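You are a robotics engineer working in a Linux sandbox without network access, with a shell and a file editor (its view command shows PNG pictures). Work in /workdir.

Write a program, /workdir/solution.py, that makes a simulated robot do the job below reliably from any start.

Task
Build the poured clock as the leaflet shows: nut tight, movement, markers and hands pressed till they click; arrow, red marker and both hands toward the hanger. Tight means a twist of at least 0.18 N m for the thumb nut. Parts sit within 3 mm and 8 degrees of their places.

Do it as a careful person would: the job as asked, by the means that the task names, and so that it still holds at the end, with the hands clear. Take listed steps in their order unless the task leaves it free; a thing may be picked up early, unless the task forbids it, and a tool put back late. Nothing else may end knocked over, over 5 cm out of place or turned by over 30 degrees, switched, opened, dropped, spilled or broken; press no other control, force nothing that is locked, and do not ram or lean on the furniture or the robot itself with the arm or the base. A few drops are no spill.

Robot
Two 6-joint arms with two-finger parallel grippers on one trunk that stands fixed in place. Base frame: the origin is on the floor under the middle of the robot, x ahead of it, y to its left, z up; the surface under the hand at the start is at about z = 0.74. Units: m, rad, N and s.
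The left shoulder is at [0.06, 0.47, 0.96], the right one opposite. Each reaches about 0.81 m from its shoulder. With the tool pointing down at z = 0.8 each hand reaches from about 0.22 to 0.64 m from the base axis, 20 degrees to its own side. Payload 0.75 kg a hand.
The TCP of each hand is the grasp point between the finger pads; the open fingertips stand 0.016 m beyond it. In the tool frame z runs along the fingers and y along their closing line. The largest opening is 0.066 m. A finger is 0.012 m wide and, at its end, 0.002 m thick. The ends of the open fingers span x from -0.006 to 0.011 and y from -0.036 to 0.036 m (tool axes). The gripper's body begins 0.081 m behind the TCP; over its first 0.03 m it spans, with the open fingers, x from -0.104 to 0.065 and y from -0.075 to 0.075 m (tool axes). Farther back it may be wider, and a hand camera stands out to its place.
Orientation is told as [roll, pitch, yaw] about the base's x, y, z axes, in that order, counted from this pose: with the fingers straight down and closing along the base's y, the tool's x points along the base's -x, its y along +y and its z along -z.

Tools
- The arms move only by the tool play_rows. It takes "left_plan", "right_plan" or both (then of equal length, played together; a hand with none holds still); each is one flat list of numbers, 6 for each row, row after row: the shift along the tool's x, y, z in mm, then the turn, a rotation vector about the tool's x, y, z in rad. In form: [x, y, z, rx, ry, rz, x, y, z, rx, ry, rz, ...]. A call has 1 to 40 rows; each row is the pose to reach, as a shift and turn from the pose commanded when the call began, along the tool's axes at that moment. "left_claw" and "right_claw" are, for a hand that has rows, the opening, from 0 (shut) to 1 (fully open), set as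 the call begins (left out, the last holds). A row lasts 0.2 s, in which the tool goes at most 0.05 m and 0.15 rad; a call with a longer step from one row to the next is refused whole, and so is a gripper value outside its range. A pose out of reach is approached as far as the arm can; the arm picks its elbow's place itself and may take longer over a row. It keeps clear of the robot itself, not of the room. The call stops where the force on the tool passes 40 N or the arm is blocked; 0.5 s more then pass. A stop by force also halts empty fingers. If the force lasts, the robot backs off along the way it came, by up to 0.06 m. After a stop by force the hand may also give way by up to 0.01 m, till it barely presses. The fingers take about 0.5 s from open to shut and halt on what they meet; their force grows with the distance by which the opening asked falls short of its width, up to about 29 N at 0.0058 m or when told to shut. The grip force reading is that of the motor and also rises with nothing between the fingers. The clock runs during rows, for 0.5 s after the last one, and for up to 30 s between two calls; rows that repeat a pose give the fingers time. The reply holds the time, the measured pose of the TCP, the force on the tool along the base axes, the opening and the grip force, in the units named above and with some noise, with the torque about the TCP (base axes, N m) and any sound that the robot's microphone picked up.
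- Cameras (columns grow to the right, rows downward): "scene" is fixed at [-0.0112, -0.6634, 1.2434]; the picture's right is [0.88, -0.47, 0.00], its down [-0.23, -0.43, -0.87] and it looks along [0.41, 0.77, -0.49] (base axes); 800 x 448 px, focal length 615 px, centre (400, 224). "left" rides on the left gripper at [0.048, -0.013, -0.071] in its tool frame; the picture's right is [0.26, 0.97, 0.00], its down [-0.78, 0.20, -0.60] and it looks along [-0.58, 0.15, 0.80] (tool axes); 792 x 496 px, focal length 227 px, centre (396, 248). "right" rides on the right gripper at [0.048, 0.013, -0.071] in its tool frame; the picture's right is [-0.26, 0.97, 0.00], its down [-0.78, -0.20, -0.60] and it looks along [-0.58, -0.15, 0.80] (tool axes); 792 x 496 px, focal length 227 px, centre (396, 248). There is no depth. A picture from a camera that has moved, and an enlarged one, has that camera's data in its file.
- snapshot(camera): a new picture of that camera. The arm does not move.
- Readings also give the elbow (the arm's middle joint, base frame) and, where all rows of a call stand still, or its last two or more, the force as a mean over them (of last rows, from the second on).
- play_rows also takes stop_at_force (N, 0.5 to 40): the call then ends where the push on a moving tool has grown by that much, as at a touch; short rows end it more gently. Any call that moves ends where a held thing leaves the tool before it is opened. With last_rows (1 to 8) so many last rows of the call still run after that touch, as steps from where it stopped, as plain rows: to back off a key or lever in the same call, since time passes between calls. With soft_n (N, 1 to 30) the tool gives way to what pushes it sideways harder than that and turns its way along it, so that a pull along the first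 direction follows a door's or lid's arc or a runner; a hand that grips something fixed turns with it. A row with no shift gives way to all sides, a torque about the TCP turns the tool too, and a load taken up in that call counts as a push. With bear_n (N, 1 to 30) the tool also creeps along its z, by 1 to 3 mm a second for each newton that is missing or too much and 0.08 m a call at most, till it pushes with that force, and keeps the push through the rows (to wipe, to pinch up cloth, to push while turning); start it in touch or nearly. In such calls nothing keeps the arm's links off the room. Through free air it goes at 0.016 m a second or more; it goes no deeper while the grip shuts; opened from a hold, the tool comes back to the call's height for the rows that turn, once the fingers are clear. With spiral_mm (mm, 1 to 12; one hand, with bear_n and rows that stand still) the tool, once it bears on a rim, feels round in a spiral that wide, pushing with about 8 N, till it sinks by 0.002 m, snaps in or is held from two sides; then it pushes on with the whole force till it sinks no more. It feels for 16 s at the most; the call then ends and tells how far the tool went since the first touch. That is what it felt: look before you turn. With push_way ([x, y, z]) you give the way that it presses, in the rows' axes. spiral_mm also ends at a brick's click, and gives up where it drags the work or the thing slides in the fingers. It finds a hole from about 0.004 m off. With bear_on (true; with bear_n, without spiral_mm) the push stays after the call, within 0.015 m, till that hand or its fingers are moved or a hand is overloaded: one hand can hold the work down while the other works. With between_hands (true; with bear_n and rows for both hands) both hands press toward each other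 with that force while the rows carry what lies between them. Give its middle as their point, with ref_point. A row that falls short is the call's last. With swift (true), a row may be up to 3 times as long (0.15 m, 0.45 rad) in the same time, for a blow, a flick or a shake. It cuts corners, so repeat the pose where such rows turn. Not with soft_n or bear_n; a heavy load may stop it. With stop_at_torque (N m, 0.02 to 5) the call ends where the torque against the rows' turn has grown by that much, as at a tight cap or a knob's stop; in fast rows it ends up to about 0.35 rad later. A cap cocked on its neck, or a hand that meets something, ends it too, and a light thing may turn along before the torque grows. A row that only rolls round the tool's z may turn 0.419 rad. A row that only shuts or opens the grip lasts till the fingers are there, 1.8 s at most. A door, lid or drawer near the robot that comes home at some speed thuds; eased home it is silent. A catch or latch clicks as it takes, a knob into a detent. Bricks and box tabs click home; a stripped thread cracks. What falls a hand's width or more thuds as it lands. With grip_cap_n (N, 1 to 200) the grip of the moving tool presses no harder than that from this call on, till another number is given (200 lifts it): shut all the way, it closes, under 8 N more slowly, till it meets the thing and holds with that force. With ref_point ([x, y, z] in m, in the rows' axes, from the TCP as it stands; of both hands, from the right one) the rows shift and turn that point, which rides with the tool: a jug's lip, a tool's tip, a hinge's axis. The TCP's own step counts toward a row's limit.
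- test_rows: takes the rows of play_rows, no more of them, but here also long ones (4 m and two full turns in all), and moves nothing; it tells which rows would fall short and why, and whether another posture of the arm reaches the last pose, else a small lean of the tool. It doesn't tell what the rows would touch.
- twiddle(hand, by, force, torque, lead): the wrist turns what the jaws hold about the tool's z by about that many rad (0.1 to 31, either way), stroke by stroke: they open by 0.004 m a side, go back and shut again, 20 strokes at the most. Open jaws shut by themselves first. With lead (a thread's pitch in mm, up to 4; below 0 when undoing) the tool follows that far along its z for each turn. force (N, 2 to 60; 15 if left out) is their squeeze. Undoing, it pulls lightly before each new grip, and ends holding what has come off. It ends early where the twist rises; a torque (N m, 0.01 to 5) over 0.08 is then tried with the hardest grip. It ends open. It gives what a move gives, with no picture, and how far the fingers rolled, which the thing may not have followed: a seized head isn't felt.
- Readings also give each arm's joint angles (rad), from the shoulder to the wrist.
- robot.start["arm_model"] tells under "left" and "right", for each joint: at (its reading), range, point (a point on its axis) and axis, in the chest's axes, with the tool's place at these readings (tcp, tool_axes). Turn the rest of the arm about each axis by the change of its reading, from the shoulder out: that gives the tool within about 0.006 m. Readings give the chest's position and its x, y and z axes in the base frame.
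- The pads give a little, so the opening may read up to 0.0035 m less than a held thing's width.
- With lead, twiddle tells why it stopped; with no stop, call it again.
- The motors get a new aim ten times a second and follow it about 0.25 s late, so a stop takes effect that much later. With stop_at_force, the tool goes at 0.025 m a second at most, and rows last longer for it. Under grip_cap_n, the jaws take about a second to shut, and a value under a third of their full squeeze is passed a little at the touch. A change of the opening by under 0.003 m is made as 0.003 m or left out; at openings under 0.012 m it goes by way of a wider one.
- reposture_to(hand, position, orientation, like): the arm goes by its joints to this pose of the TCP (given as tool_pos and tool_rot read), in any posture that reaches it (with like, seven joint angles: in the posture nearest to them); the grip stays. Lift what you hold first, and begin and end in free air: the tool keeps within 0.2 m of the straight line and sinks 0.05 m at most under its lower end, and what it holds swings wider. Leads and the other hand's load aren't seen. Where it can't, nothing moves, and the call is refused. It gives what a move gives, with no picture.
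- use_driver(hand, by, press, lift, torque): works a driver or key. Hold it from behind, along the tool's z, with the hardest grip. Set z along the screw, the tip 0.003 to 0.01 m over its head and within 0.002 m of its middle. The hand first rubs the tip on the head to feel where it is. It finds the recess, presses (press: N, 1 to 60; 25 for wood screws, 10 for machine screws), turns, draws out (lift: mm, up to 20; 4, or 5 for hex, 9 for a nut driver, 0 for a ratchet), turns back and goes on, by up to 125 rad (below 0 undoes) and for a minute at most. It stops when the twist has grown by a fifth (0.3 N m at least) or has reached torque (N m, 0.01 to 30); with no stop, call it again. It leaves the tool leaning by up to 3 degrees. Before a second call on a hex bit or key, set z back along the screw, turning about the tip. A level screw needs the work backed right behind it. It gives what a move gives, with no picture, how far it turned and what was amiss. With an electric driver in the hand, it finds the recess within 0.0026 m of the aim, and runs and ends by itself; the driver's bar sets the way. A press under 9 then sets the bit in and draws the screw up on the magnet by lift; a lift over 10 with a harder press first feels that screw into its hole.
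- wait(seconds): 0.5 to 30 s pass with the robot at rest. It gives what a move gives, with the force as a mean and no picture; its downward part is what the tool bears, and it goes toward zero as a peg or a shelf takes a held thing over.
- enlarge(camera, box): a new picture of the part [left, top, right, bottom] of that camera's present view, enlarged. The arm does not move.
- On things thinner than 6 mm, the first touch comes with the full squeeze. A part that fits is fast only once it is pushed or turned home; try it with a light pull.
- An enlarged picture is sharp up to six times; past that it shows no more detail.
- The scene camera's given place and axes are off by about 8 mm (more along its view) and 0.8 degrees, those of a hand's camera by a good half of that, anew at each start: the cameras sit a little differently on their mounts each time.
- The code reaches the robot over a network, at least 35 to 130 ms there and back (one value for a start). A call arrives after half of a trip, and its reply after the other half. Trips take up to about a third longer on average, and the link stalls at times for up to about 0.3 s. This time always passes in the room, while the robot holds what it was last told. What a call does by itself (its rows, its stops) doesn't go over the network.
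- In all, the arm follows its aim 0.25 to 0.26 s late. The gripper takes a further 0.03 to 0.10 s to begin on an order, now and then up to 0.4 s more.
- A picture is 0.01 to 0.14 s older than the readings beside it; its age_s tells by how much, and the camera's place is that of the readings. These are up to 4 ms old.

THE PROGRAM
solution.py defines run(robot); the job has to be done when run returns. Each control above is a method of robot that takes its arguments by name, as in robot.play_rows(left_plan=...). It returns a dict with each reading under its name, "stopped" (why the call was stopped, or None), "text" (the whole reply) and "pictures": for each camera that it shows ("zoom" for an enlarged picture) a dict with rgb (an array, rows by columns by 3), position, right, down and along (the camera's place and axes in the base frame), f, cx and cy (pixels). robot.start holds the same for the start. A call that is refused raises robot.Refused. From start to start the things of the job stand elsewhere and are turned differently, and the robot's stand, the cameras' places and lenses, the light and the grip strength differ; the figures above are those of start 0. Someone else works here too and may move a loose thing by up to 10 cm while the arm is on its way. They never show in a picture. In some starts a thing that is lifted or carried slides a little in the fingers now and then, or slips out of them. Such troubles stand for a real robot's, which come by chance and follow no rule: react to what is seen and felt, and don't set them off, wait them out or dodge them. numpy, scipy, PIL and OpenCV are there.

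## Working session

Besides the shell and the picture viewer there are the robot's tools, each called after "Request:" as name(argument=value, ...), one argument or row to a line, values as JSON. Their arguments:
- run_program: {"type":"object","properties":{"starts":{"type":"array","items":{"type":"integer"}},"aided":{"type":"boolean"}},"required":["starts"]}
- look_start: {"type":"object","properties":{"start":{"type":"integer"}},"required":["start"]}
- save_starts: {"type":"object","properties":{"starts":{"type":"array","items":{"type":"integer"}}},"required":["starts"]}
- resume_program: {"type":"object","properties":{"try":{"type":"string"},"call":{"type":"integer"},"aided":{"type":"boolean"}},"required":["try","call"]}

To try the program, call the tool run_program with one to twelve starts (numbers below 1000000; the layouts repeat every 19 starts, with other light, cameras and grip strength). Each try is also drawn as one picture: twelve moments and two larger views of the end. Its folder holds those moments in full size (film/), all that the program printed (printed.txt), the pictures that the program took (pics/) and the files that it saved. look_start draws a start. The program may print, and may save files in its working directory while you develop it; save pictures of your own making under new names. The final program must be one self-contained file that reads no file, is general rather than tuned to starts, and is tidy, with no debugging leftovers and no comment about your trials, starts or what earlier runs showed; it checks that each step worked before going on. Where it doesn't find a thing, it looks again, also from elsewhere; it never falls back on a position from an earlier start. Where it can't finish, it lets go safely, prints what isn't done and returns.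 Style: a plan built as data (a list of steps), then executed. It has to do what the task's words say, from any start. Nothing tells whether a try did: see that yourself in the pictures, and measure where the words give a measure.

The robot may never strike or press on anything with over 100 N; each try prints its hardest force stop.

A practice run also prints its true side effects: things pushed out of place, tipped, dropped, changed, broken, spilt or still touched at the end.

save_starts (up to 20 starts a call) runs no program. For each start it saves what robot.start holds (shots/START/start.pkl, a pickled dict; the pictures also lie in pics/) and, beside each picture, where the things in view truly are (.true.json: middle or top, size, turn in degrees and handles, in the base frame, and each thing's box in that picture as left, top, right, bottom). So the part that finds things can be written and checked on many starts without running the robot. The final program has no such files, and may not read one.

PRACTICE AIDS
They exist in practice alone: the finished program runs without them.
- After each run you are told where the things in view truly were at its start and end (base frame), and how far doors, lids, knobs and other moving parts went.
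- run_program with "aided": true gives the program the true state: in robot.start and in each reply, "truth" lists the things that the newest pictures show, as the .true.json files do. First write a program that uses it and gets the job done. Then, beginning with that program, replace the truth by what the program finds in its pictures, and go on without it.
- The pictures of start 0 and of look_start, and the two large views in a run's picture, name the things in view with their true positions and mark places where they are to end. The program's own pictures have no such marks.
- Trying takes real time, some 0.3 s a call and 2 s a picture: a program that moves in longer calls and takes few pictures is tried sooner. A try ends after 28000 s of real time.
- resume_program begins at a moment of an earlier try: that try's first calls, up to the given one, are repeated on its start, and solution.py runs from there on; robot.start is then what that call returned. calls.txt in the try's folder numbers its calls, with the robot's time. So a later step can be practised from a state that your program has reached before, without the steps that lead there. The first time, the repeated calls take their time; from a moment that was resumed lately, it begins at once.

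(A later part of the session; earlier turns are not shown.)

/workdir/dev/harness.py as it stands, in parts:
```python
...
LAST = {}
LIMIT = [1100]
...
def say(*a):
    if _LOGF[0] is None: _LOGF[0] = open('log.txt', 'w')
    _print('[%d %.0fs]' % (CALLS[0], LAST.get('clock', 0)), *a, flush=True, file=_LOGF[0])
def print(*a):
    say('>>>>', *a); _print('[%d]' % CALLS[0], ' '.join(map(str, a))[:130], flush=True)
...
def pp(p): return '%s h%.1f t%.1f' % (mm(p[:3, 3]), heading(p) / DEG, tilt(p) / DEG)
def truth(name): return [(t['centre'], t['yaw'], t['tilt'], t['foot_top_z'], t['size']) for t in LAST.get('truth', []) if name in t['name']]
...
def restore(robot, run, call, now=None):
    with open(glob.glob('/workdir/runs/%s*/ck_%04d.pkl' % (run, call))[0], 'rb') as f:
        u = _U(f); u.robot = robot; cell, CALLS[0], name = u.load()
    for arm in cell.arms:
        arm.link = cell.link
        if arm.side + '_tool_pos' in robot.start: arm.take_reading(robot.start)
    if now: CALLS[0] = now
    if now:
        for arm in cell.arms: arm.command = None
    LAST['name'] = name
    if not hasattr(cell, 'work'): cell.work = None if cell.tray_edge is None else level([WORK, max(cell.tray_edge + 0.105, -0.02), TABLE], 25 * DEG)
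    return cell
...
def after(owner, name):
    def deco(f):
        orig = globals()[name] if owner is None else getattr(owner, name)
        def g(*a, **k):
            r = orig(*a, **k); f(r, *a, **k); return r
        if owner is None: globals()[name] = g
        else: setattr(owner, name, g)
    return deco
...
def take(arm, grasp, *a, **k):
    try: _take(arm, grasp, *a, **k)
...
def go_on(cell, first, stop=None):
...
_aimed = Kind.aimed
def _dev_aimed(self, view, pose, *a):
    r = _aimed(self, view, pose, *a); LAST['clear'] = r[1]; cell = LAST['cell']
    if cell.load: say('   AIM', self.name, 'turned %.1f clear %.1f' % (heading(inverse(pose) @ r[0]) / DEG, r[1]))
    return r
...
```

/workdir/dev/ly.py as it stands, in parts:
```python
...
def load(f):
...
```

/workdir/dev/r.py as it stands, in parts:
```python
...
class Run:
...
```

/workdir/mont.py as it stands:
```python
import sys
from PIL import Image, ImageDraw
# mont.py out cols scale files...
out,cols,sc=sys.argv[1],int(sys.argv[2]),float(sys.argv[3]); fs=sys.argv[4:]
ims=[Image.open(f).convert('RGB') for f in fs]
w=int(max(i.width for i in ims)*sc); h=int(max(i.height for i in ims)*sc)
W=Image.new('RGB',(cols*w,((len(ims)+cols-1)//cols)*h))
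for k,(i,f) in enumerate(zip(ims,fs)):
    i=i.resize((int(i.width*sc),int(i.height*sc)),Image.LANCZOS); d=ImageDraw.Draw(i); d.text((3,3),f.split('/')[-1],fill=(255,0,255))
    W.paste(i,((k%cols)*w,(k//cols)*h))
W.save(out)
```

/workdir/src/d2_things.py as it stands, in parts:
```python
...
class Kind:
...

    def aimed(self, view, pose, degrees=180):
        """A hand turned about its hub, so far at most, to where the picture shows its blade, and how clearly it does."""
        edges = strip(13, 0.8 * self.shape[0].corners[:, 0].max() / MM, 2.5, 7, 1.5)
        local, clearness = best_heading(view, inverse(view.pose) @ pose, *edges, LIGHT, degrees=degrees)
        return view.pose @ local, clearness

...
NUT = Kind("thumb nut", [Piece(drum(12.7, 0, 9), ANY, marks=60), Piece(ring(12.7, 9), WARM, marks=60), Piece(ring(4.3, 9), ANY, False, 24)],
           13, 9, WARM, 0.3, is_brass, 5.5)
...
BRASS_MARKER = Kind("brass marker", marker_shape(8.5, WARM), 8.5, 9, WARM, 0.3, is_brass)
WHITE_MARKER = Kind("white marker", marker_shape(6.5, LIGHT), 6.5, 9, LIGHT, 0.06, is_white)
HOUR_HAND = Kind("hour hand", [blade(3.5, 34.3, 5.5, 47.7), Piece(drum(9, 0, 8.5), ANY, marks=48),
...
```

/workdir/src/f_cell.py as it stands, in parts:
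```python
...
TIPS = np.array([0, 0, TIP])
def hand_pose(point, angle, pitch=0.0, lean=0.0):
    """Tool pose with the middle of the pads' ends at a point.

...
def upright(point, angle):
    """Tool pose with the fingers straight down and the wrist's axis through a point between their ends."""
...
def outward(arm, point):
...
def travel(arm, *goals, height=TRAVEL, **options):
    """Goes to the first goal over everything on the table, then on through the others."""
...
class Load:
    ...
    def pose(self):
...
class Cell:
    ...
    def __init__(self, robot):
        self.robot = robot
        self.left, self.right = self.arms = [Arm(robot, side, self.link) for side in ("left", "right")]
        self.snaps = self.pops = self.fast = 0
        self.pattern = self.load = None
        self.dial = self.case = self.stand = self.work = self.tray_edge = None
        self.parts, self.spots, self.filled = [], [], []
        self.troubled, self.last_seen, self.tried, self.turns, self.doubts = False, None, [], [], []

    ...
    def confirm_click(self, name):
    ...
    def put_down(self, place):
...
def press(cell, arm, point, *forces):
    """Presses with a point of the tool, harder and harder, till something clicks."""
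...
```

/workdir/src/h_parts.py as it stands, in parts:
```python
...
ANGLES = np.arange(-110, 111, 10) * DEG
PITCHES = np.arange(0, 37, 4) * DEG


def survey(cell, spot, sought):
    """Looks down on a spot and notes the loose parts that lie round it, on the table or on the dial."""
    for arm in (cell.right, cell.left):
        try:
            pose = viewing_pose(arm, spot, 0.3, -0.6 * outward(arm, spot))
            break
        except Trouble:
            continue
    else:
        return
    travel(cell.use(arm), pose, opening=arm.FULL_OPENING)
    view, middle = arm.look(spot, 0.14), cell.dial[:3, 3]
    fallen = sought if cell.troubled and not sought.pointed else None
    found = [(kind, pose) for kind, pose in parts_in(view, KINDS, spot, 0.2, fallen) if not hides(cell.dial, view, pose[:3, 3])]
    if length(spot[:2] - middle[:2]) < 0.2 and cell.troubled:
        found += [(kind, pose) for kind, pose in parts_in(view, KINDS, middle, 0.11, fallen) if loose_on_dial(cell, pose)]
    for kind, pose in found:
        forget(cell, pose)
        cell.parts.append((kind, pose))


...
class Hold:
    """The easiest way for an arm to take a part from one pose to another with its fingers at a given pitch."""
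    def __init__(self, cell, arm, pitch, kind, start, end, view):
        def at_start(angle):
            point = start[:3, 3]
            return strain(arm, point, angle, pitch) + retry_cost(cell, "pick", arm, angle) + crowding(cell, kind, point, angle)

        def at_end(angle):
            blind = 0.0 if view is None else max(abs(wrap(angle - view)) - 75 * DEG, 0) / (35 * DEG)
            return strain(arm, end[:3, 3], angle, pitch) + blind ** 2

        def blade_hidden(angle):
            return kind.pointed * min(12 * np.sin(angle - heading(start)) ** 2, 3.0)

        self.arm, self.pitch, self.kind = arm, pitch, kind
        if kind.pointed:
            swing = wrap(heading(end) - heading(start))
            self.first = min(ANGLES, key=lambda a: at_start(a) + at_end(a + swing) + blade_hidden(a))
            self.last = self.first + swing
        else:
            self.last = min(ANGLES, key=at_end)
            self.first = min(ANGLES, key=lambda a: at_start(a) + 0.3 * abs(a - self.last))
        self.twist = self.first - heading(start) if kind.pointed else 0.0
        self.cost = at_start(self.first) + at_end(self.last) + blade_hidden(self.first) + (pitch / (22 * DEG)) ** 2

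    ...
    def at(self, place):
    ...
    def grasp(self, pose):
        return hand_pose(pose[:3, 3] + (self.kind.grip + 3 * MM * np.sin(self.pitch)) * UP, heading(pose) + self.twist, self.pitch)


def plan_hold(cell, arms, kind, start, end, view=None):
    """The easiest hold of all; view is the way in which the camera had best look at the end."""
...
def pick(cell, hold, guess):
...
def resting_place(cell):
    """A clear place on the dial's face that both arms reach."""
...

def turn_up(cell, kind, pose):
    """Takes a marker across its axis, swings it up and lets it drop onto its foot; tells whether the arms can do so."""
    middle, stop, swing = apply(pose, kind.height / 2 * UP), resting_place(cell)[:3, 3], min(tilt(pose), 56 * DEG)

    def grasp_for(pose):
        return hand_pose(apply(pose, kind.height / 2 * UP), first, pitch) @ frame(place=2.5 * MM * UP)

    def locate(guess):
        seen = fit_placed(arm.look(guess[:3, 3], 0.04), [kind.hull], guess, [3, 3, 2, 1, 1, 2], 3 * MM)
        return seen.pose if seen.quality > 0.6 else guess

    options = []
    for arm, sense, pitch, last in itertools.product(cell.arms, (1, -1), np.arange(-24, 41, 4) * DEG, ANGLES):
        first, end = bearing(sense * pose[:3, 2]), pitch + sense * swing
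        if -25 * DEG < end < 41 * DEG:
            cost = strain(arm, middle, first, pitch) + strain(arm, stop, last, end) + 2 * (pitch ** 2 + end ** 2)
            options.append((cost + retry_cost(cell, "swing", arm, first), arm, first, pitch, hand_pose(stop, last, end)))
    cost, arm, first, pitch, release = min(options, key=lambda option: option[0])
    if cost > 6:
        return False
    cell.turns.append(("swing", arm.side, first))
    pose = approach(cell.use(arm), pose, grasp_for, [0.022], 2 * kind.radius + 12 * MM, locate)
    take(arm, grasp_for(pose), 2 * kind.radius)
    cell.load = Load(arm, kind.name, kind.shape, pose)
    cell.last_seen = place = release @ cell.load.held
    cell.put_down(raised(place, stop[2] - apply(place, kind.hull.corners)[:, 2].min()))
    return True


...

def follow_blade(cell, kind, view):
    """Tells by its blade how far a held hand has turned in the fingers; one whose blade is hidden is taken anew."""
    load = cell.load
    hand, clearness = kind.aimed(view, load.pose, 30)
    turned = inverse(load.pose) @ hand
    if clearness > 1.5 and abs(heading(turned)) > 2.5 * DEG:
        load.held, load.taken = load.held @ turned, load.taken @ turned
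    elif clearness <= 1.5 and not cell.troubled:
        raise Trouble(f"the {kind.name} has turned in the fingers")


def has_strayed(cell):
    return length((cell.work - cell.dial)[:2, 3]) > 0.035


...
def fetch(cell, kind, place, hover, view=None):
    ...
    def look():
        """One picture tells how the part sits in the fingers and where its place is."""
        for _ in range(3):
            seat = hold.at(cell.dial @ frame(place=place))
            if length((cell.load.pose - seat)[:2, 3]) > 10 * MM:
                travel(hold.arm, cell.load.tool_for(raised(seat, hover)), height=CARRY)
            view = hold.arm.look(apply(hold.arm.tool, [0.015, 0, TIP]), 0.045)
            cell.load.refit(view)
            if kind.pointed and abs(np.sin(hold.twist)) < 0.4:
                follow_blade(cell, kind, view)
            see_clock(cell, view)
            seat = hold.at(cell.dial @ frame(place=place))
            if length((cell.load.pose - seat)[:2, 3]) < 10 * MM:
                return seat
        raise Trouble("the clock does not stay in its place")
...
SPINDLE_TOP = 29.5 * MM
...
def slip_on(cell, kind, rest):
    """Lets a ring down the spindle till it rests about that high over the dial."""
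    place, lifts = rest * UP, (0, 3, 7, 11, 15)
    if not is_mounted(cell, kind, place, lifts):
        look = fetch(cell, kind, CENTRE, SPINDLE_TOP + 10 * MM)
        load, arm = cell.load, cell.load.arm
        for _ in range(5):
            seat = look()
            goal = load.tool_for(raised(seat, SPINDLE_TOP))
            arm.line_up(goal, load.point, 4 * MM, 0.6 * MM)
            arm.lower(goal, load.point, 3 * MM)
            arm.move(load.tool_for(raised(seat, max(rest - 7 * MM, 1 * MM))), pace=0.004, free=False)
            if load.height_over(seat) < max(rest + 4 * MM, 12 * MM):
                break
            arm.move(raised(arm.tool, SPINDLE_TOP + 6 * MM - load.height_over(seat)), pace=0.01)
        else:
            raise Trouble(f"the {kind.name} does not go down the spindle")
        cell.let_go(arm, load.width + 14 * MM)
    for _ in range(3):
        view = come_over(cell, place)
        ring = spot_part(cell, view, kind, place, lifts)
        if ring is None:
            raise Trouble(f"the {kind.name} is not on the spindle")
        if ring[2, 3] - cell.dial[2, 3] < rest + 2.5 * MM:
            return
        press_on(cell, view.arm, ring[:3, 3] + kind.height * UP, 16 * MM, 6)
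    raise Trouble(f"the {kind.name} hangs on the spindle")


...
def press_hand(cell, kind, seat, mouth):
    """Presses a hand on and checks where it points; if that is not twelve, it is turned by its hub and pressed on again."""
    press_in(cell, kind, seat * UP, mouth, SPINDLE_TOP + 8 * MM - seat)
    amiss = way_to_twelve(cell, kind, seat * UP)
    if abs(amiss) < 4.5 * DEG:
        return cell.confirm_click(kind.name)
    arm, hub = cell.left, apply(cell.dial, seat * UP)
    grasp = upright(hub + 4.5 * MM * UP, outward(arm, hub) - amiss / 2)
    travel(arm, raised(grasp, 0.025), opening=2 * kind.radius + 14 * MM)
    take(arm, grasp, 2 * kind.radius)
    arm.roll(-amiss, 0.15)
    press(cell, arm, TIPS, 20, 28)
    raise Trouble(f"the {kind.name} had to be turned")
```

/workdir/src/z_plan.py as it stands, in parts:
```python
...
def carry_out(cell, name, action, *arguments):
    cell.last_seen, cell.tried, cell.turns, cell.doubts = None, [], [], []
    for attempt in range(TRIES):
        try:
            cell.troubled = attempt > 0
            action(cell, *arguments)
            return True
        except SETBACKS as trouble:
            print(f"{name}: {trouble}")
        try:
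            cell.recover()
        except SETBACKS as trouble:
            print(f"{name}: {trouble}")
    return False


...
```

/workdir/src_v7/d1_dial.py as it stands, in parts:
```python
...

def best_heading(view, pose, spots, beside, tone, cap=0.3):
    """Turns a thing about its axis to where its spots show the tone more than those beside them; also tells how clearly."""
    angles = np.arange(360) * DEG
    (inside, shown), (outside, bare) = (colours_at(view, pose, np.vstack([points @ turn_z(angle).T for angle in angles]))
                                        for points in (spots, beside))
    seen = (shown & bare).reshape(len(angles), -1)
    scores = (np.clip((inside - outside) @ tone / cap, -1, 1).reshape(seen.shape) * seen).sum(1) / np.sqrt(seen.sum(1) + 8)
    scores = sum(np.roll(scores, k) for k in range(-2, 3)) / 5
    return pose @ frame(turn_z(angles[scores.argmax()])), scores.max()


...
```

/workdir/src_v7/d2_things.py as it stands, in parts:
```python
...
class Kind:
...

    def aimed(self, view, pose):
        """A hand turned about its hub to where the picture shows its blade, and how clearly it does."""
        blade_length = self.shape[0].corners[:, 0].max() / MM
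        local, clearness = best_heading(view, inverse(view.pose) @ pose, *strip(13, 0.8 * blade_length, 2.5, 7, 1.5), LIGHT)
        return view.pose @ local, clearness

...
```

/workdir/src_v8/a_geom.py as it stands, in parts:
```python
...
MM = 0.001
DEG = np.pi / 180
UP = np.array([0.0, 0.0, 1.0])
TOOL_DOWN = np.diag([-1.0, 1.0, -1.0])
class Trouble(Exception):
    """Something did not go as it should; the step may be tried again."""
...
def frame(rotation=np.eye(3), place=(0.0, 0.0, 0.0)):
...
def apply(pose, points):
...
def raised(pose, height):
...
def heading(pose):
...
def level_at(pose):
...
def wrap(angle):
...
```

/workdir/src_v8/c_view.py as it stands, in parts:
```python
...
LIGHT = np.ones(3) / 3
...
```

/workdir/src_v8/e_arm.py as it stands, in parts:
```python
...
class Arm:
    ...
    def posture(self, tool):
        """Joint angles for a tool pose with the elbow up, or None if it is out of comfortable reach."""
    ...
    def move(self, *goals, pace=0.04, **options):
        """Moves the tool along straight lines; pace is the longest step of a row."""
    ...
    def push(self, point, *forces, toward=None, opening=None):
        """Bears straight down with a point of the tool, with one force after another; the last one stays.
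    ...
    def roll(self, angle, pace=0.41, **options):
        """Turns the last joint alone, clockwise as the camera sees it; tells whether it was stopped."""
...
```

```bash
cd /workdir && fs=""; for s in 042_start59 042_start56 042_start61 054_start84; do for st in 21 22; do c=$(grep -v 'out of reach' runs/$s/log.txt | sed -n "/STEP $st/,\$p" | grep refit | head -1 | sed -E 's/\[([0-9]+) .*/\1/'); fs="$fs runs/$s/ov_$(printf %04d $c).jpg"; done; done; echo $fs; python3 mont.py pics/m.png 4 0.5 $fs; grep -n "def best_heading" -A22 src/*.py; grep -n "def strip" -A8 src/*.py
```

```text
runs/042_start59/ov_0548.jpg runs/042_start59/ov_0568.jpg runs/042_start56/ov_0587.jpg runs/042_start56/ov_0607.jpg runs/042_start61/ov_0541.jpg runs/042_start61/ov_0564.jpg runs/054_start84/ov_0525.jpg runs/054_start84/ov_0586.jpg
src/d1_dial.py:45:def best_heading(view, pose, spots, beside, tone, cap=0.3, degrees=180):
src/d1_dial.py-46-    """Turns a thing about its axis to where its spots show the tone more than those beside them; also tells how clearly."""
src/d1_dial.py-47-    angles = np.arange(-degrees, degrees) * DEG
src/d1_dial.py-48-    (inside, shown), (outside, bare) = (colours_at(view, pose, np.vstack([points @ turn_z(angle).T for angle in angles]))
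src/d1_dial.py-49-                                        for points in (spots, beside))
src/d1_dial.py-50-    seen = (shown & bare).reshape(len(angles), -1)
src/d1_dial.py-51-    scores = (np.clip((inside - outside) @ tone / cap, -1, 1).reshape(seen.shape) * seen).sum(1) / np.sqrt(seen.sum(1) + 8)
src/d1_dial.py-52-    scores = sum(np.roll(scores, k) for k in range(-2, 3)) / 5
src/d1_dial.py-53-    return pose @ frame(turn_z(angles[scores.argmax()])), scores.max()
src/d1_dial.py-54-
src/d1_dial.py-55-
src/d1_dial.py-56-def ring(radius, height, count=36, at=(0.0, 0.0)):
src/d1_dial.py-57-    angles = np.arange(count) * 2 * np.pi / count
src/d1_dial.py-58-    return np.c_[at[0] + radius * np.cos(angles), at[1] + radius * np.sin(angles), np.full(count, float(height))]
src/d1_dial.py-59-
src/d1_dial.py-60-
src/d1_dial.py-61-def drum(radius, low, high, count=36, at=(0.0, 0.0)):
src/d1_dial.py-62-    return np.vstack([ring(radius, low, count, at), ring(radius, high, count, at)])
src/d1_dial.py-63-
src/d1_dial.py-64-
src/d1_dial.py-65-def block(xs, ys, zs):
src/d1_dial.py-66-    return np.array([[x, y, z] for x in xs for y in ys for z in zs], float)
src/d1_dial.py-67-
src/d1_dial.py:69:def strip(start, end, inner, outer, height):
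src/d1_dial.py-70-    """Spots along both edges of a strip that runs out from the axis, and spots on the ground beside them."""
src/d1_dial.py-71-    return [block(np.arange(start, end, 2), (-half, half), (height,)) for half in (inner, outer)]
src/d1_dial.py-72-
src/d1_dial.py-73-
src/d1_dial.py-74-# ---------------------------------------------------------------- the dial
src/d1_dial.py-75-# Every thing's frame has z up and x toward the hanger, the arrow, the twelve or the hand's tip.
src/d1_dial.py-76-
src/d1_dial.py-77-DIAL_RADIUS = 100 * MM
```

View /workdir/pics/m.png

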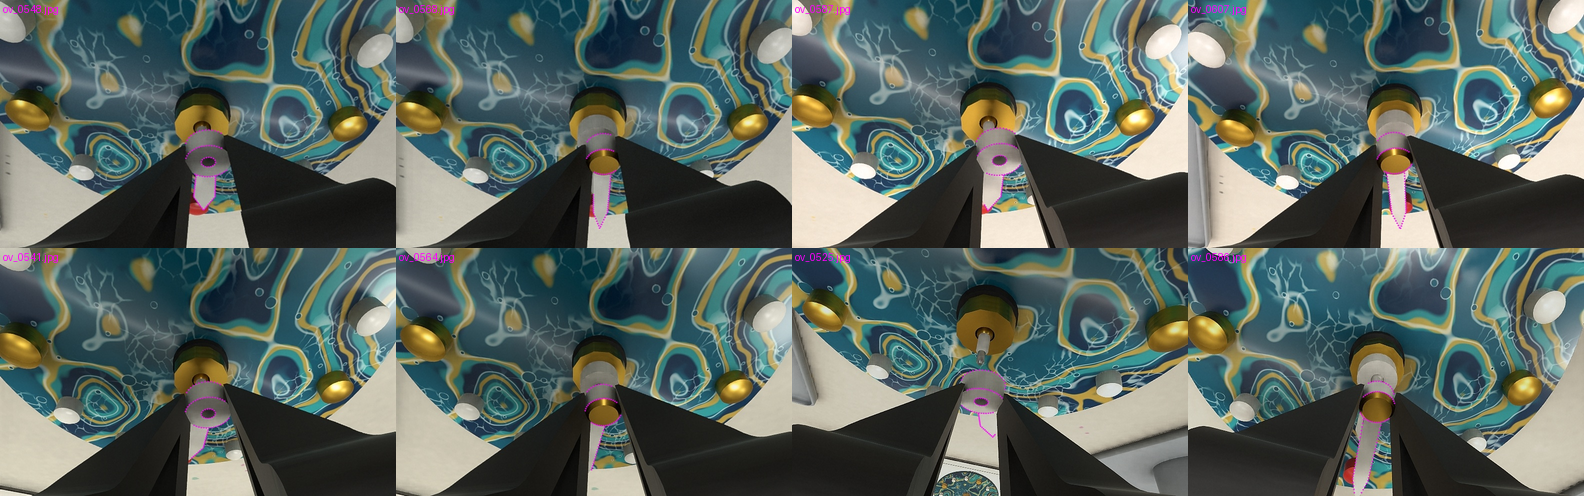

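```bash
cd /workdir && cp -r src src_v9a && python3 - <<'EOF'
def sub(p, a, b):
    s=open(p).read(); assert s.count(a)==1, (p, a, s.count(a)); open(p,'w').write(s.replace(a,b))
p='src/h_parts.py'
sub(p,'''PITCHES = np.arange(0, 37, 4) * DEG
''','''PITCHES = np.arange(0, 37, 4) * DEG
# A hand's hub has eight flats, at these angles from its blade; held anywhere else, it rolls in the fingers.
FLATS = np.arange(-157.5, 180, 45) * DEG
''')
sub(p,'''        def blade_hidden(angle):
            return kind.pointed * min(12 * np.sin(angle - heading(start)) ** 2, 3.0)

        self.arm, self.pitch, self.kind = arm, pitch, kind
        if kind.pointed:
            swing = wrap(heading(end) - heading(start))
            self.first = min(ANGLES, key=lambda a: at_start(a) + at_end(a + swing) + blade_hidden(a))
''','''        def over_blade(angle):
            return kind.pointed * 3.0 * (np.cos(angle - heading(start)) < 0.7)

        self.arm, self.pitch, self.kind = arm, pitch, kind
        if kind.pointed:
            swing = wrap(heading(end) - heading(start))
            self.first = min(heading(start) + FLATS, key=lambda a: at_start(a) + at_end(a + swing) + over_blade(a))
''')
sub(p,'at_end(self.last) + blade_hidden(self.first)','at_end(self.last) + over_blade(self.first)')
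sub(p,'''        return hand_pose(pose[:3, 3] + (self.kind.grip + 3 * MM * np.sin(self.pitch)) * UP, heading(pose) + self.twist, self.pitch)''',
'''        height = self.kind.grip + 3 * MM * abs(np.sin(self.pitch))
        return hand_pose(pose[:3, 3] + height * UP, heading(pose) + self.twist, self.pitch)''')
s=open(p).read()
a=s.index('def follow_blade'); b=s.index('def has_strayed')
open(p,'w').write(s[:a]+s[b:])
sub(p,'''            if kind.pointed and abs(np.sin(hold.twist)) < 0.4:
                follow_blade(cell, kind, view)
''','')
sub(p,'''def turn_up(cell, kind, pose):
    """Takes a marker across''','''def tip_onto_dial(cell, kind, release):
    """Turns the held part as a tool pose has it, lowers it till it touches the dial and lets go."""
    place = release @ cell.load.held
    cell.last_seen = raised(place, cell.dial[2, 3] - apply(place, kind.hull.corners)[:, 2].min())
    cell.put_down(cell.last_seen)


def turn_up(cell, kind, pose):
    """Takes a part across''')
sub(p,'''    cell.last_seen = place = release @ cell.load.held
    cell.put_down(raised(place, stop[2] - apply(place, kind.hull.corners)[:, 2].min()))
    return True
''','''    tip_onto_dial(cell, kind, release)
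    return True


def turn_over(cell, kind, ring):
    """Lifts a ring off the spindle, stands it on its edge on the dial and lays it down on its other face."""
    stop = resting_place(cell)
    pairs = [[Hold(cell, arm, pitch * DEG, kind, pose, pose, None) for pitch, pose in zip(pitches, (ring, stop))]
             for arm in cell.arms for pitches in ((-40, 45), (45, -40))]
    start, end = min(pairs, key=lambda pair: pair[0].cost + pair[1].cost)
    pick(cell, start, ring)
    start.arm.move(raised(start.arm.tool, SPINDLE_TOP), pace=0.004, free=False)
    cell.load.origin = start.at(stop)
    tip_onto_dial(cell, kind, hand_pose(stop[:3, 3], end.last, end.pitch))
    turn_up(cell, kind, cell.last_seen @ frame(TOOL_DOWN, kind.height * UP))
''')
sub(p,'''    """Lets a ring down the spindle till it rests about that high over the dial."""
    place, lifts = rest * UP, (0, 3, 7, 11, 15)
''','''    """Lets a ring down the spindle till it rests about that high over the dial; a nut that falls lower is upside down."""
    place, lifts = rest * UP, [lift for lift in (-7, 0, 3, 7, 11, 15) if rest + lift * MM >= 0]
''')
sub(p,'''        if ring[2, 3] - cell.dial[2, 3] < rest + 2.5 * MM:
            return
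''','''        height = ring[2, 3] - cell.dial[2, 3]
        if height < rest - 4 * MM:
            turn_over(cell, kind, level_at(ring))
            raise Trouble(f"the {kind.name} had to be turned over")
        if height < rest + 2.5 * MM:
            return
''')
sub(p,'''    if abs(amiss) < 4.5 * DEG:
        return cell.confirm_click(kind.name)
    arm, hub = cell.left, apply(cell.dial, seat * UP)
    grasp = upright(hub + 4.5 * MM * UP, outward(arm, hub) - amiss / 2)
    travel(arm, raised(grasp, 0.025), opening=2 * kind.radius + 14 * MM)
    take(arm, grasp, 2 * kind.radius)
    arm.roll(-amiss, 0.15)
    press(cell, arm, TIPS, 20, 28)
''','''    if abs(amiss) < (4.5 + 0.35 * cell.setbacks) * DEG:
        return cell.confirm_click(kind.name)
    arm, hub, spare = cell.left, apply(cell.dial, seat * UP), np.copysign(0.2, amiss)
    angle = min(heading(cell.dial) - amiss + FLATS, key=lambda angle: abs(wrap(angle + amiss / 2 - outward(arm, hub))))
    grasp = upright(hub + 3.5 * MM * UP, angle)
    travel(arm, raised(grasp, 0.025), opening=2 * kind.radius + 14 * MM)
    take(arm, grasp, 2 * kind.radius)
    arm.push(TIPS, 8)
    arm.roll(-amiss - spare, 0.3)
    arm.roll(spare)
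    arm.push(TIPS, 0)
    press(cell, arm, TIPS, 20, 28)
''')
p='src/d2_things.py'
sub(p,'''    def aimed(self, view, pose, degrees=180):
        """A hand turned about its hub, so far at most, to where''','''    def aimed(self, view, pose):
        """A hand turned about its hub to where''')
sub(p,', LIGHT, degrees=degrees)',', LIGHT)')
p='src/d1_dial.py'
sub(p,'cap=0.3, degrees=180)','cap=0.3)')
sub(p,'np.arange(-degrees, degrees) * DEG','np.arange(-180, 180) * DEG')
EOF
sed -i 's/cell\.troubled = attempt > 0/cell.setbacks = attempt/; s/cell\.troubled/cell.setbacks/g' src/*.py dev/harness.py
sed -i 's/self\.troubled, self\.last_seen, self\.tried, self\.turns, self\.doubts = False,/self.setbacks, self.last_seen, self.tried, self.turns, self.doubts = 0,/' src/f_cell.py
sed -i "s/    LAST\['name'\] = name/    LAST['name'] = name; cell.setbacks = 0/" dev/harness.py
grep -n "troubled\|setbacks\|SETBACKS" src/*.py | cut -c1-150
cat > /tmp/a.py <<'EOF'
exec(open('/workdir/dev/r.py').read())
for name in ('054_start79','054_start84','054_start86','054_start76'):
    R=Run(name); cell=R.cell(R.steps[7]+1); cell.turns=[]
    ring=level_at(cell.dial@frame(place=4*MM*UP)); stop=resting_place(cell); kind=NUT
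    print(name, pp(cell.dial))
    for arm in cell.arms:
        for pitches in ((-40,45),(45,-40)):
            pair=[Hold(cell, arm, pitch * DEG, kind, pose, pose, None) for pitch, pose in zip(pitches, (ring, stop))]
            print('  ',arm.side,pitches,[(round(h.first/DEG),round(h.last/DEG),round(h.cost,1)) for h in pair], [arm.posture(hand_pose(p[:3,3],h.last,h.pitch)) for h,p in zip(pair,(ring,stop))])
    if 21 in R.steps:
      cell=R.cell(R.steps[21]+1); cell.turns=[]
      for k,p in cell.parts:
        if k.pointed:
            h=plan_hold(cell,cell.arms,k,p,cell.dial); print('  ',k.name,pp(p),h.arm.side,h.pitch/DEG,h.first/DEG,h.twist/DEG,h.cost)
EOF
python3 /tmp/a.py
```

```text
src/f_cell.py:104:        self.setbacks, self.last_seen, self.tried, self.turns, self.doubts = 0, None, [], [], []
src/g_steps.py:187:        if cell.setbacks:
src/g_steps.py:303:    if cell.setbacks:
src/g_steps.py:324:    if cell.setbacks:
src/h_parts.py:25:    fallen = sought if cell.setbacks and not sought.pointed else None
src/h_parts.py:27:    if length(spot[:2] - middle[:2]) < 0.2 and cell.setbacks:
src/h_parts.py:285:    if has_strayed(cell) and not cell.setbacks:
src/h_parts.py:367:    if not cell.setbacks:
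src/h_parts.py:433:    if cell.setbacks:
src/h_parts.py:523:    if abs(amiss) < (4.5 + 0.35 * cell.setbacks) * DEG:
src/z_plan.py:23:SETBACKS = (Trouble, ValueError, IndexError, cv2.error)
src/z_plan.py:30:            cell.setbacks = attempt
src/z_plan.py:33:        except SETBACKS as trouble:
src/z_plan.py:37:        except SETBACKS as trouble:
054_start79 [323.   71.  772.5] h21.1 t0.2
   left (-40, 45) [(10, 10, np.float64(4.5)), (-100, -100, np.float64(5.5))] [array([0.7494, 0.9844, 1.0562, 0.6042, 1.5285, 0.7918]), array([ 0.818 ,  0.61  ,  1.9056,  1.5101,  0.5628, -2.1753])]
   left (45, -40) [(-90, -90, np.float64(5.2)), (20, 20, np.float64(5.2))] [array([ 0.758 ,  0.536 ,  2.0501,  1.7124,  0.4974, -2.3024]), array([0.7993, 0.9627, 1.116 , 0.7   , 1.3869, 0.9357])]
   right (-40, 45) [(-50, -50, np.float64(8.4)), (100, 100, np.float64(5.2))] [array([0.9194, 0.9855, 1.0608, 0.7085, 1.0527, 1.4036]), array([ 0.9645,  0.7003,  1.7144,  1.2971,  0.5063, -1.9672])]
   right (45, -40) [(30, 30, np.float64(5.1)), (-40, -40, np.float64(6.7))] [array([ 1.3369,  0.7992,  1.4815, -1.2544,  0.5717,  1.7386]), array([0.8977, 0.9344, 1.1818, 0.6963, 1.1254, 1.2141])]
054_start84 [332.  169.5 773. ] h25.6 t0.2
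   left (-40, 45) [(-50, -50, np.float64(3.3)), (-80, -80, np.float64(5.0))] [array([0.8455, 0.9683, 1.0879, 0.0255, 1.7679, 0.0606]), array([ 0.6965,  0.4417,  2.3034,  2.0773,  0.5135, -2.5451])]
   left (45, -40) [(-70, -70, np.float64(4.9)), (-20, -20, np.float64(3.6))] [array([ 0.6276,  0.3892,  2.4039,  2.2805,  0.5065, -2.6663]), array([0.7849, 0.9845, 1.0696, 0.3225, 1.7167, 0.4741])]
   right (-40, 45) [(-80, -80, np.float64(14.6)), (100, 100, np.float64(5.0))] [None, array([ 1.0006,  0.9188,  1.238 ,  1.0437,  0.5697, -1.4896])]
   right (45, -40) [(90, 90, np.float64(5.3)), (-70, -70, np.float64(10.8))] [array([ 1.0511,  1.002 ,  1.0493,  0.8296,  0.4829, -1.1042]), array([0.98  , 0.9911, 1.0571, 0.8429, 0.7825, 1.7161])]
   minute hand [ 443.2 -131.1  742.5] h-3.6 t0.0 right 36.0 18.855160335260642 22.5 8.98841513903493
   hour hand [447.  -66.6 749.2] h-3.7 t0.0 left 28.0 -26.200743719023517 -22.5 3.6596339732868177
054_start86 [334.9 -18.6 771.9] h26.4 t0.0
   left (-40, 45) [(40, 40, np.float64(6.5)), (-100, -100, np.float64(5.2))] [array([0.8036, 0.9908, 1.0429, 0.7992, 1.2619, 1.2542]), array([ 0.9337,  0.7646,  1.5661,  1.2983,  0.5685, -1.7788])]
   left (45, -40) [(-100, -100, np.float64(5.4)), (50, 50, np.float64(7.6))] [array([ 0.848 ,  0.7218,  1.6398,  1.3104,  0.6165, -1.8659]), array([0.8797, 0.9529, 1.1365, 0.8672, 1.0678, 1.3836])]
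   right (-40, 45) [(-30, -30, np.float64(5.6)), (90, 90, np.float64(5.3))] [array([0.7619, 0.9344, 1.1586, 0.7156, 1.3281, 1.0447]), array([ 0.808 ,  0.5381,  2.0776,  1.7879,  0.5171, -2.3567])]
   right (45, -40) [(90, 90, np.float64(5.4)), (-10, -10, np.float64(4.7))] [array([ 0.8308,  0.6011,  1.9067,  1.6173,  0.4933, -2.1393]), array([0.7818, 0.9552, 1.1309, 0.5826, 1.5001, 0.8163])]
   hour hand [ 513.7 -259.3  745.3] h-0.6 t0.0 right 0.0 21.900482255131283 22.5 0.004160670052076012
   minute hand [ 513.3 -324.2  743. ] h-0.6 t0.0 right 0.0 21.89492266794595 22.5 0.004438183097295705
054_start76 [327.4  22.7 772. ] h22.5 t0.1
   left (-40, 45) [(30, 30, np.float64(5.7)), (-100, -100, np.float64(5.3))] [array([0.7692, 0.9578, 1.1169, 0.6339, 1.314 , 1.15  ]), array([ 0.8898,  0.686 ,  1.7445,  1.3165,  0.5264, -1.9012])]
   left (45, -40) [(-90, -90, np.float64(5.4)), (30, 30, np.float64(6.2))] [array([ 0.84  ,  0.6068,  1.8985,  1.5267,  0.4407, -2.0321]), array([0.8421, 1.0142, 1.0156, 0.6504, 1.3074, 1.2303])]
   right (-40, 45) [(-40, -40, np.float64(6.6)), (100, 100, np.float64(5.4))] [array([0.7816, 1.0465, 0.9273, 0.7881, 1.3249, 1.2226]), array([ 0.7963,  0.6673,  1.7747,  1.3945,  0.629 , -2.0698])]
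   right (45, -40) [(30, 30, np.float64(5.3)), (-20, -20, np.float64(5.7))] [array([ 1.1966,  0.6995,  1.6847, -1.3103,  0.4671,  1.8523]), None]
   minute hand [ 428.6 -273.4  744.7] h-2.1 t0.0 right 4.0 20.40878880204425 22.5 0.14907721534573531
   hour hand [ 430.4 -208.9  745.9] h-2.0 t0.0 right 4.0 20.50630787862629 22.5 0.15888650686316083
```

```bash
cd /workdir && sed -i 's/^SETBACKS = /MISHAPS = /; s/except SETBACKS/except MISHAPS/' src/z_plan.py && sed -i 's/def _dev_aimed(self, view, pose, \*a):/def _dev_aimed(self, view, pose, *a):/' dev/harness.py && cat > dev/x.py <<'EOF'
def experiment(robot):
    LIMIT[0] = 1400
    if robot.start['clock'] > 700:
        cell = restore(robot, '054_start78', 560, now=581); LAST['cell'] = cell; cell.snaps += 1
        go_on(cell, 21)
        return
    cell = restore(robot, '054_start79', 119, now=164); LAST['cell'] = cell
    cell.parts = []
    after(Cell, 'let_go')(lambda r, cell, arm, *a: (arm.look(), say('TRUTH', truth('nut'))))
    first = [True]; mounted = is_mounted
    def once(cell, *a):
        if first: first.pop(); cell.setbacks = 1
        return mounted(cell, *a)
    globals()['is_mounted'] = once
    go_on(cell, 7, 9)
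EOF
./build.sh dev/x.py
```

```text
2573 solution.py
```

Request:
resume_program(
  try="054_start78",
  call=581,
)

```text
start 78: the program ran to its end; ended at 920 s after 129 calls; force stops 0; side effects: none; picture: runs/057_start78/film.png
truly, at the start (base frame, m): clock case middle [0.499, 0.133, 0.753], turned -158.0 degrees; poured dial middle [0.479, 0.463, 0.792], turned -93.0 degrees; rubber washer middle [0.502, -0.084, 0.754], turned 90.0 degrees; clock movement middle [0.321, 0.473, 0.771], turned -93.0 degrees; thumb nut middle [0.59, -0.119, 0.748], turned 136.0 degrees; twelve marker middle [0.347, -0.186, 0.75], turned 90.0 degrees; hour marker middle [0.398, -0.238, 0.75], turned 90.0 degrees; hour marker middle [0.347, -0.082, 0.75], turned 90.0 degrees; quarter marker middle [0.397, -0.134, 0.75], turned 90.0 degrees; hour marker middle [0.447, -0.185, 0.75], turned 90.0 degrees; hour marker middle [0.348, -0.238, 0.75], turned 90.0 degrees; quarter marker middle [0.447, -0.081, 0.75], turned 90.0 degrees; hour marker middle [0.347, -0.134, 0.75], turned 90.0 degrees; hour marker middle [0.397, -0.186, 0.75], turned 90.0 degrees; quarter marker middle [0.448, -0.237, 0.75], turned 90.0 degrees; hour marker middle [0.397, -0.082, 0.75], turned 90.0 degrees
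truly, at the end (base frame, m): clock case middle [0.359, 0.074, 0.753], turned -60.0 degrees; poured dial middle [0.338, 0.062, 0.77], turned -60.0 degrees; rubber washer middle [0.338, 0.063, 0.774], turned 88.0 degrees; clock movement middle [0.334, 0.06, 0.775], turned -61.0 degrees; thumb nut middle [0.338, 0.062, 0.78], turned 139.0 degrees; twelve marker middle [0.406, 0.101, 0.778], turned 62.0 degrees; hour marker middle [0.337, -0.016, 0.778], turned 89.0 degrees; hour marker middle [0.338, 0.14, 0.778], turned 152.0 degrees; quarter marker middle [0.27, 0.024, 0.778], turned 110.0 degrees; hour marker middle [0.298, -0.005, 0.778], turned 81.0 degrees; hour marker middle [0.405, 0.023, 0.778], turned 41.0 degrees; quarter marker middle [0.299, 0.13, 0.778], turned 79.0 degrees; hour marker middle [0.377, 0.13, 0.778], turned 51.0 degrees; hour marker middle [0.416, 0.062, 0.778], turned 60.0 degrees; quarter marker middle [0.376, -0.005, 0.778], turned 91.0 degrees; hour marker middle [0.27, 0.102, 0.778], turned 100.0 degrees
[592] press on the hour hand: the hour hand had to be turned
[604] press on the hour hand: the hour hand had to be turned
[617] press on the hour hand: the hour hand had to be turned
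[629] press on the hour hand: the hour hand had to be turned
[641] press on the hour hand: the hour hand had to be turned
[653] press on the hour hand: the hour hand had to be turned
[665] press on the hour hand: the hour hand had to be turned
[682] press on the hour hand: the hour hand had to be turned
[694] press on the hour hand: the hour hand had to be turned
[707] press on the hour hand: the hour hand had to be turned
[710] end; sim 920 real 235 s
```

Request:
resume_program(
  try="054_start79",
  call=164,
  aided=true,
)

```text
start 79: the program ran to its end; ended at 506 s after 155 calls; force stops 0; side effects: none; picture: runs/058_start79/film.png
truly, at the start (base frame, m): clock case middle [0.371, 0.112, 0.753], turned 135.0 degrees; poured dial middle [0.472, 0.413, 0.792], turned -94.0 degrees; rubber washer middle [0.44, -0.096, 0.754], turned 92.0 degrees; clock movement middle [0.314, 0.423, 0.771], turned -94.0 degrees; thumb nut middle [0.615, -0.159, 0.744], turned -64.0 degrees; twelve marker middle [0.288, -0.202, 0.75], turned 92.0 degrees; hour marker middle [0.339, -0.252, 0.75], turned 92.0 degrees; hour marker middle [0.285, -0.098, 0.75], turned 92.0 degrees; quarter marker middle [0.336, -0.148, 0.75], turned 92.0 degrees; hour marker middle [0.388, -0.199, 0.75], turned 92.0 degrees; hour marker middle [0.289, -0.254, 0.75], turned 92.0 degrees; quarter marker middle [0.385, -0.095, 0.75], turned 92.0 degrees; hour marker middle [0.286, -0.15, 0.75], turned 92.0 degrees; hour marker middle [0.338, -0.2, 0.75], turned 92.0 degrees; quarter marker middle [0.389, -0.251, 0.75], turned 92.0 degrees; hour marker middle [0.335, -0.096, 0.75], turned 92.0 degrees
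truly, at the end (base frame, m): clock case middle [0.345, 0.074, 0.753], turned -71.0 degrees; poured dial middle [0.322, 0.066, 0.77], turned -71.0 degrees; rubber washer middle [0.322, 0.067, 0.774], turned 82.0 degrees; clock movement middle [0.318, 0.065, 0.775], turned -71.0 degrees; thumb nut middle [0.323, 0.066, 0.78], turned -62.0 degrees; twelve marker middle [0.288, -0.202, 0.75], turned 92.0 degrees; hour marker middle [0.339, -0.252, 0.75], turned 92.0 degrees; hour marker middle [0.284, -0.098, 0.75], turned 92.0 degrees; quarter marker middle [0.336, -0.148, 0.75], turned 92.0 degrees; hour marker middle [0.388, -0.199, 0.75], turned 92.0 degrees; hour marker middle [0.289, -0.254, 0.75], turned 92.0 degrees; quarter marker middle [0.384, -0.095, 0.75], turned 92.0 degrees; hour marker middle [0.286, -0.15, 0.75], turned 92.0 degrees; hour marker middle [0.338, -0.2, 0.75], turned 92.0 degrees; quarter marker middle [0.389, -0.251, 0.75], turned 92.0 degrees; hour marker middle [0.334, -0.097, 0.75], turned 92.0 degrees
[173] slip on the thumb nut: the thumb nut is no longer where it was
[184] slip on the thumb nut: the thumb nut is no longer where it was
[220] slip on the thumb nut: the thumb nut had to be turned over
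[319] end; sim 505 real 480 s
```

```bash
cd /workdir; grep -v 'out of reach' runs/058_start79/log.txt | sed '/STEP 8/,$d' | cut -c1-170 | head -90; grep -E 'nip|TRUTH' runs/058_start79/log.txt | tail -2 | cut -c1-200
```

```text
[164 0s] ==== STEP 7 slip on the thumb nut
[167 268s]     dial [323.2  70.6 772.1] h21.1 t0.2 | [ 0.1 -0.5 -0.3] mm [-0.1 -0.1 -0.1] deg n439
[169 270s]     dial [323.   70.5 772.5] h21.1 t0.2 | [-0.2 -0.   0.3] mm [ 0. -0.  0.] deg n274
[169 270s]    spot thumb nut [ 0.4  0.1 -7.1] mm [-0.2  0.1  1.2] deg q0.86 | true thumb nut [0.323, 0.063] h-34 t180 z[0.776, 0.785]
[171 272s]     dial [322.9  71.  772.4] h21.1 t0.1 | [-0.1  0.4 -0.1] mm [ 0.1  0.  -0. ] deg n276
[171 272s]    spot thumb nut [ 0.4  0.1 -7.2] mm [-0.1 -0.   1. ] deg q0.82 | true thumb nut [0.323, 0.063] h-34 t180 z[0.776, 0.785]
[173 276s] >>>> slip on the thumb nut: the thumb nut is no longer where it was
[176 278s] TRUTH [([0.323, 0.063, 0.781], -124.0, 180, [0.776, 0.785], [0.026, 0.026, 0.009])]
[176 278s]    recovered
[178 282s]     dial [323.4  70.5 772.4] h21.1 t0.2 | [ 0.5 -0.5  0. ] mm [-0.1 -0.2 -0. ] deg n433
[180 284s]     dial [323.1  70.5 772.3] h21.1 t0.2 | [-0.4  0.  -0.1] mm [0. 0. 0.] deg n273
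[180 284s]    spot thumb nut [ 0.3  0.1 -7.1] mm [-0.1  0.2  0.7] deg q0.80 | true thumb nut [0.323, 0.063] h-34 t180 z[0.776, 0.785]
[182 286s]     dial [322.8  70.7 772.2] h21.1 t0.1 | [-0.3  0.2 -0.1] mm [-0.   0.1  0. ] deg n282
[182 286s]    spot thumb nut [ 0.4  0.  -7.2] mm [-0.2  0.1  1.2] deg q0.85 | true thumb nut [0.323, 0.063] h-34 t180 z[0.776, 0.785]
[184 290s] >>>> slip on the thumb nut: the thumb nut is no longer where it was
[187 293s] TRUTH [([0.323, 0.063, 0.781], -124.0, 180, [0.776, 0.785], [0.026, 0.026, 0.009])]
[187 293s]    recovered
[189 296s]     dial [323.5  70.7 772.3] h21.1 t0.2 | [ 0.7 -0.1  0.1] mm [-0.1 -0.2 -0.1] deg n433
[191 299s]     dial [323.   70.5 772.4] h21.1 t0.2 | [-0.5 -0.2  0.1] mm [-0.   0.1 -0. ] deg n281
[191 299s]    spot thumb nut [ 0.4  0.  -7.2] mm [-0.2 -0.   1.1] deg q0.80 | true thumb nut [0.323, 0.063] h-34 t180 z[0.776, 0.785]
[193 301s]     dial [323.1  70.4 772.7] h21.0 t0.2 | [ 0.  -0.1  0.3] mm [-0.  0. -0.] deg n272
[193 301s]    spot thumb nut [ 0.3  0.1 -7. ] mm [-0.1  0.2  0.5] deg q0.81 | true thumb nut [0.323, 0.063] h-34 t180 z[0.776, 0.785]
[197 309s]    located [322.6  71.7 775.9] h30.0 t0.0 moved [-0.7  1.2 -1.3] | true poured dial [0.323, 0.063] h20 t0 z[0.761, 0.778]
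[201 313s]    take [ 0.4 -0.1 -0.2] mm [ 0.4 -0.  -0.2] deg F[0.5, 0.6, 0.0] w23.2
[207 324s] TRUTH [([0.303, 0.026, 0.784], -132.0, 90, [0.767, 0.801], [0.026, 0.026, 0.009])]
[207 324s]    put down [298.9  37.5 785.3] h-37.1 t85.2
[211 332s]    located [305.8  31.7 786.1] h142.9 t94.8 moved [0. 0. 0.] | true thumb nut [0.303, 0.026] h-42 t90 z[0.767, 0.801]
[215 336s]    take [ 0.7 -0.  -0.2] mm [-0.  -0.   0.3] deg F[0.7, -3.2, 0.1] w23.2
[220 343s] TRUTH [([0.309, 0.027, 0.777], -14.0, 0, [0.772, 0.781], [0.026, 0.026, 0.009])]
[220 343s]    put down [308.4  32.9 780.6] h9.7 t38.8
[220 343s]    TURNED UP True thumb nut [305.8  31.7 786.1] h142.9 t94.8 lean 140
[220 343s] >>>> slip on the thumb nut: the thumb nut had to be turned over
[223 345s] TRUTH [([0.309, 0.027, 0.777], -14.0, 0, [0.772, 0.781], [0.026, 0.026, 0.009])]
[223 345s]    recovered
[225 349s]     dial [323.7  70.8 772.4] h21.0 t0.2 | [ 0.6  0.4 -0.3] mm [-0.1 -0.1 -0.1] deg n406
[227 351s]     dial [323.4  70.8 772.5] h21.0 t0.2 | [-0.2 -0.   0.1] mm [-0.  -0.   0.1] deg n279
[227 351s]    spot thumb nut None q0.21 | true thumb nut [0.309, 0.027] h76 t0 z[0.772, 0.781]
[230 358s]    fallen thumb nut [314.3  38.8 762. ] h-5.1 t26.7 lean -91 q0.94 | true thumb nut [0.309, 0.027] h76 t0 z[0.772, 0.781]
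[230 358s]    survey [0.3084 0.0329 0.744 ] wh(390,-134,749) wh(293,-142,746) wh(339,-87,747) br(344,-141,741) wh(290,-90,746) br(390,-85,744) th(310,33,774)
[230 358s]    hold left pitch 0 first -60 last -60 cost 0.1
[233 379s]    located [309.8  34.1 772.3] h-60.0 t0.0 moved [-0.7  0.4 -2.6] | true thumb nut [0.309, 0.027] h76 t0 z[0.772, 0.781]
[237 383s]    take [-0.2 -0.4 -0.1] mm [-0.1  0.4  0.2] deg F[-0.5, -0.9, 0.0] w24.7
[239 384s]     refit [ 0.6  0.1 -0.5] mm [ 0.2 -0.1 -0.9] deg q0.85 n81
[239 384s]     dial [323.8  69.9 772.9] h21.1 t0.2 | [ 0.4 -0.9  0.4] mm [-0.1  0.1  0.1] deg n250
[246 391s] TRUTH [([0.323, 0.064, 0.788], -13.0, 0, [0.784, 0.793], [0.026, 0.026, 0.009])]
[248 393s]     dial [323.2  71.3 772.5] h21.0 t0.2 | [-0.7  1.4 -0.4] mm [ 0.1 -0.  -0.1] deg n261
[248 393s]    spot thumb nut [0.3 0.6 0.1] mm [-0.3  0.1  1.1] deg q0.84 | true thumb nut [0.323, 0.064] h77 t0 z[0.784, 0.793]
[315 503s]    nip True friction 0.065 twists [-0.05, -0.09, -0.05, -0.02, -0.32, 0.01, -0.06, 0.35, 0.39]
[319 505s] TRUTH [([0.323, 0.066, 0.78], -62.0, 0, [0.776, 0.785], [0.026, 0.026, 0.009])]
```

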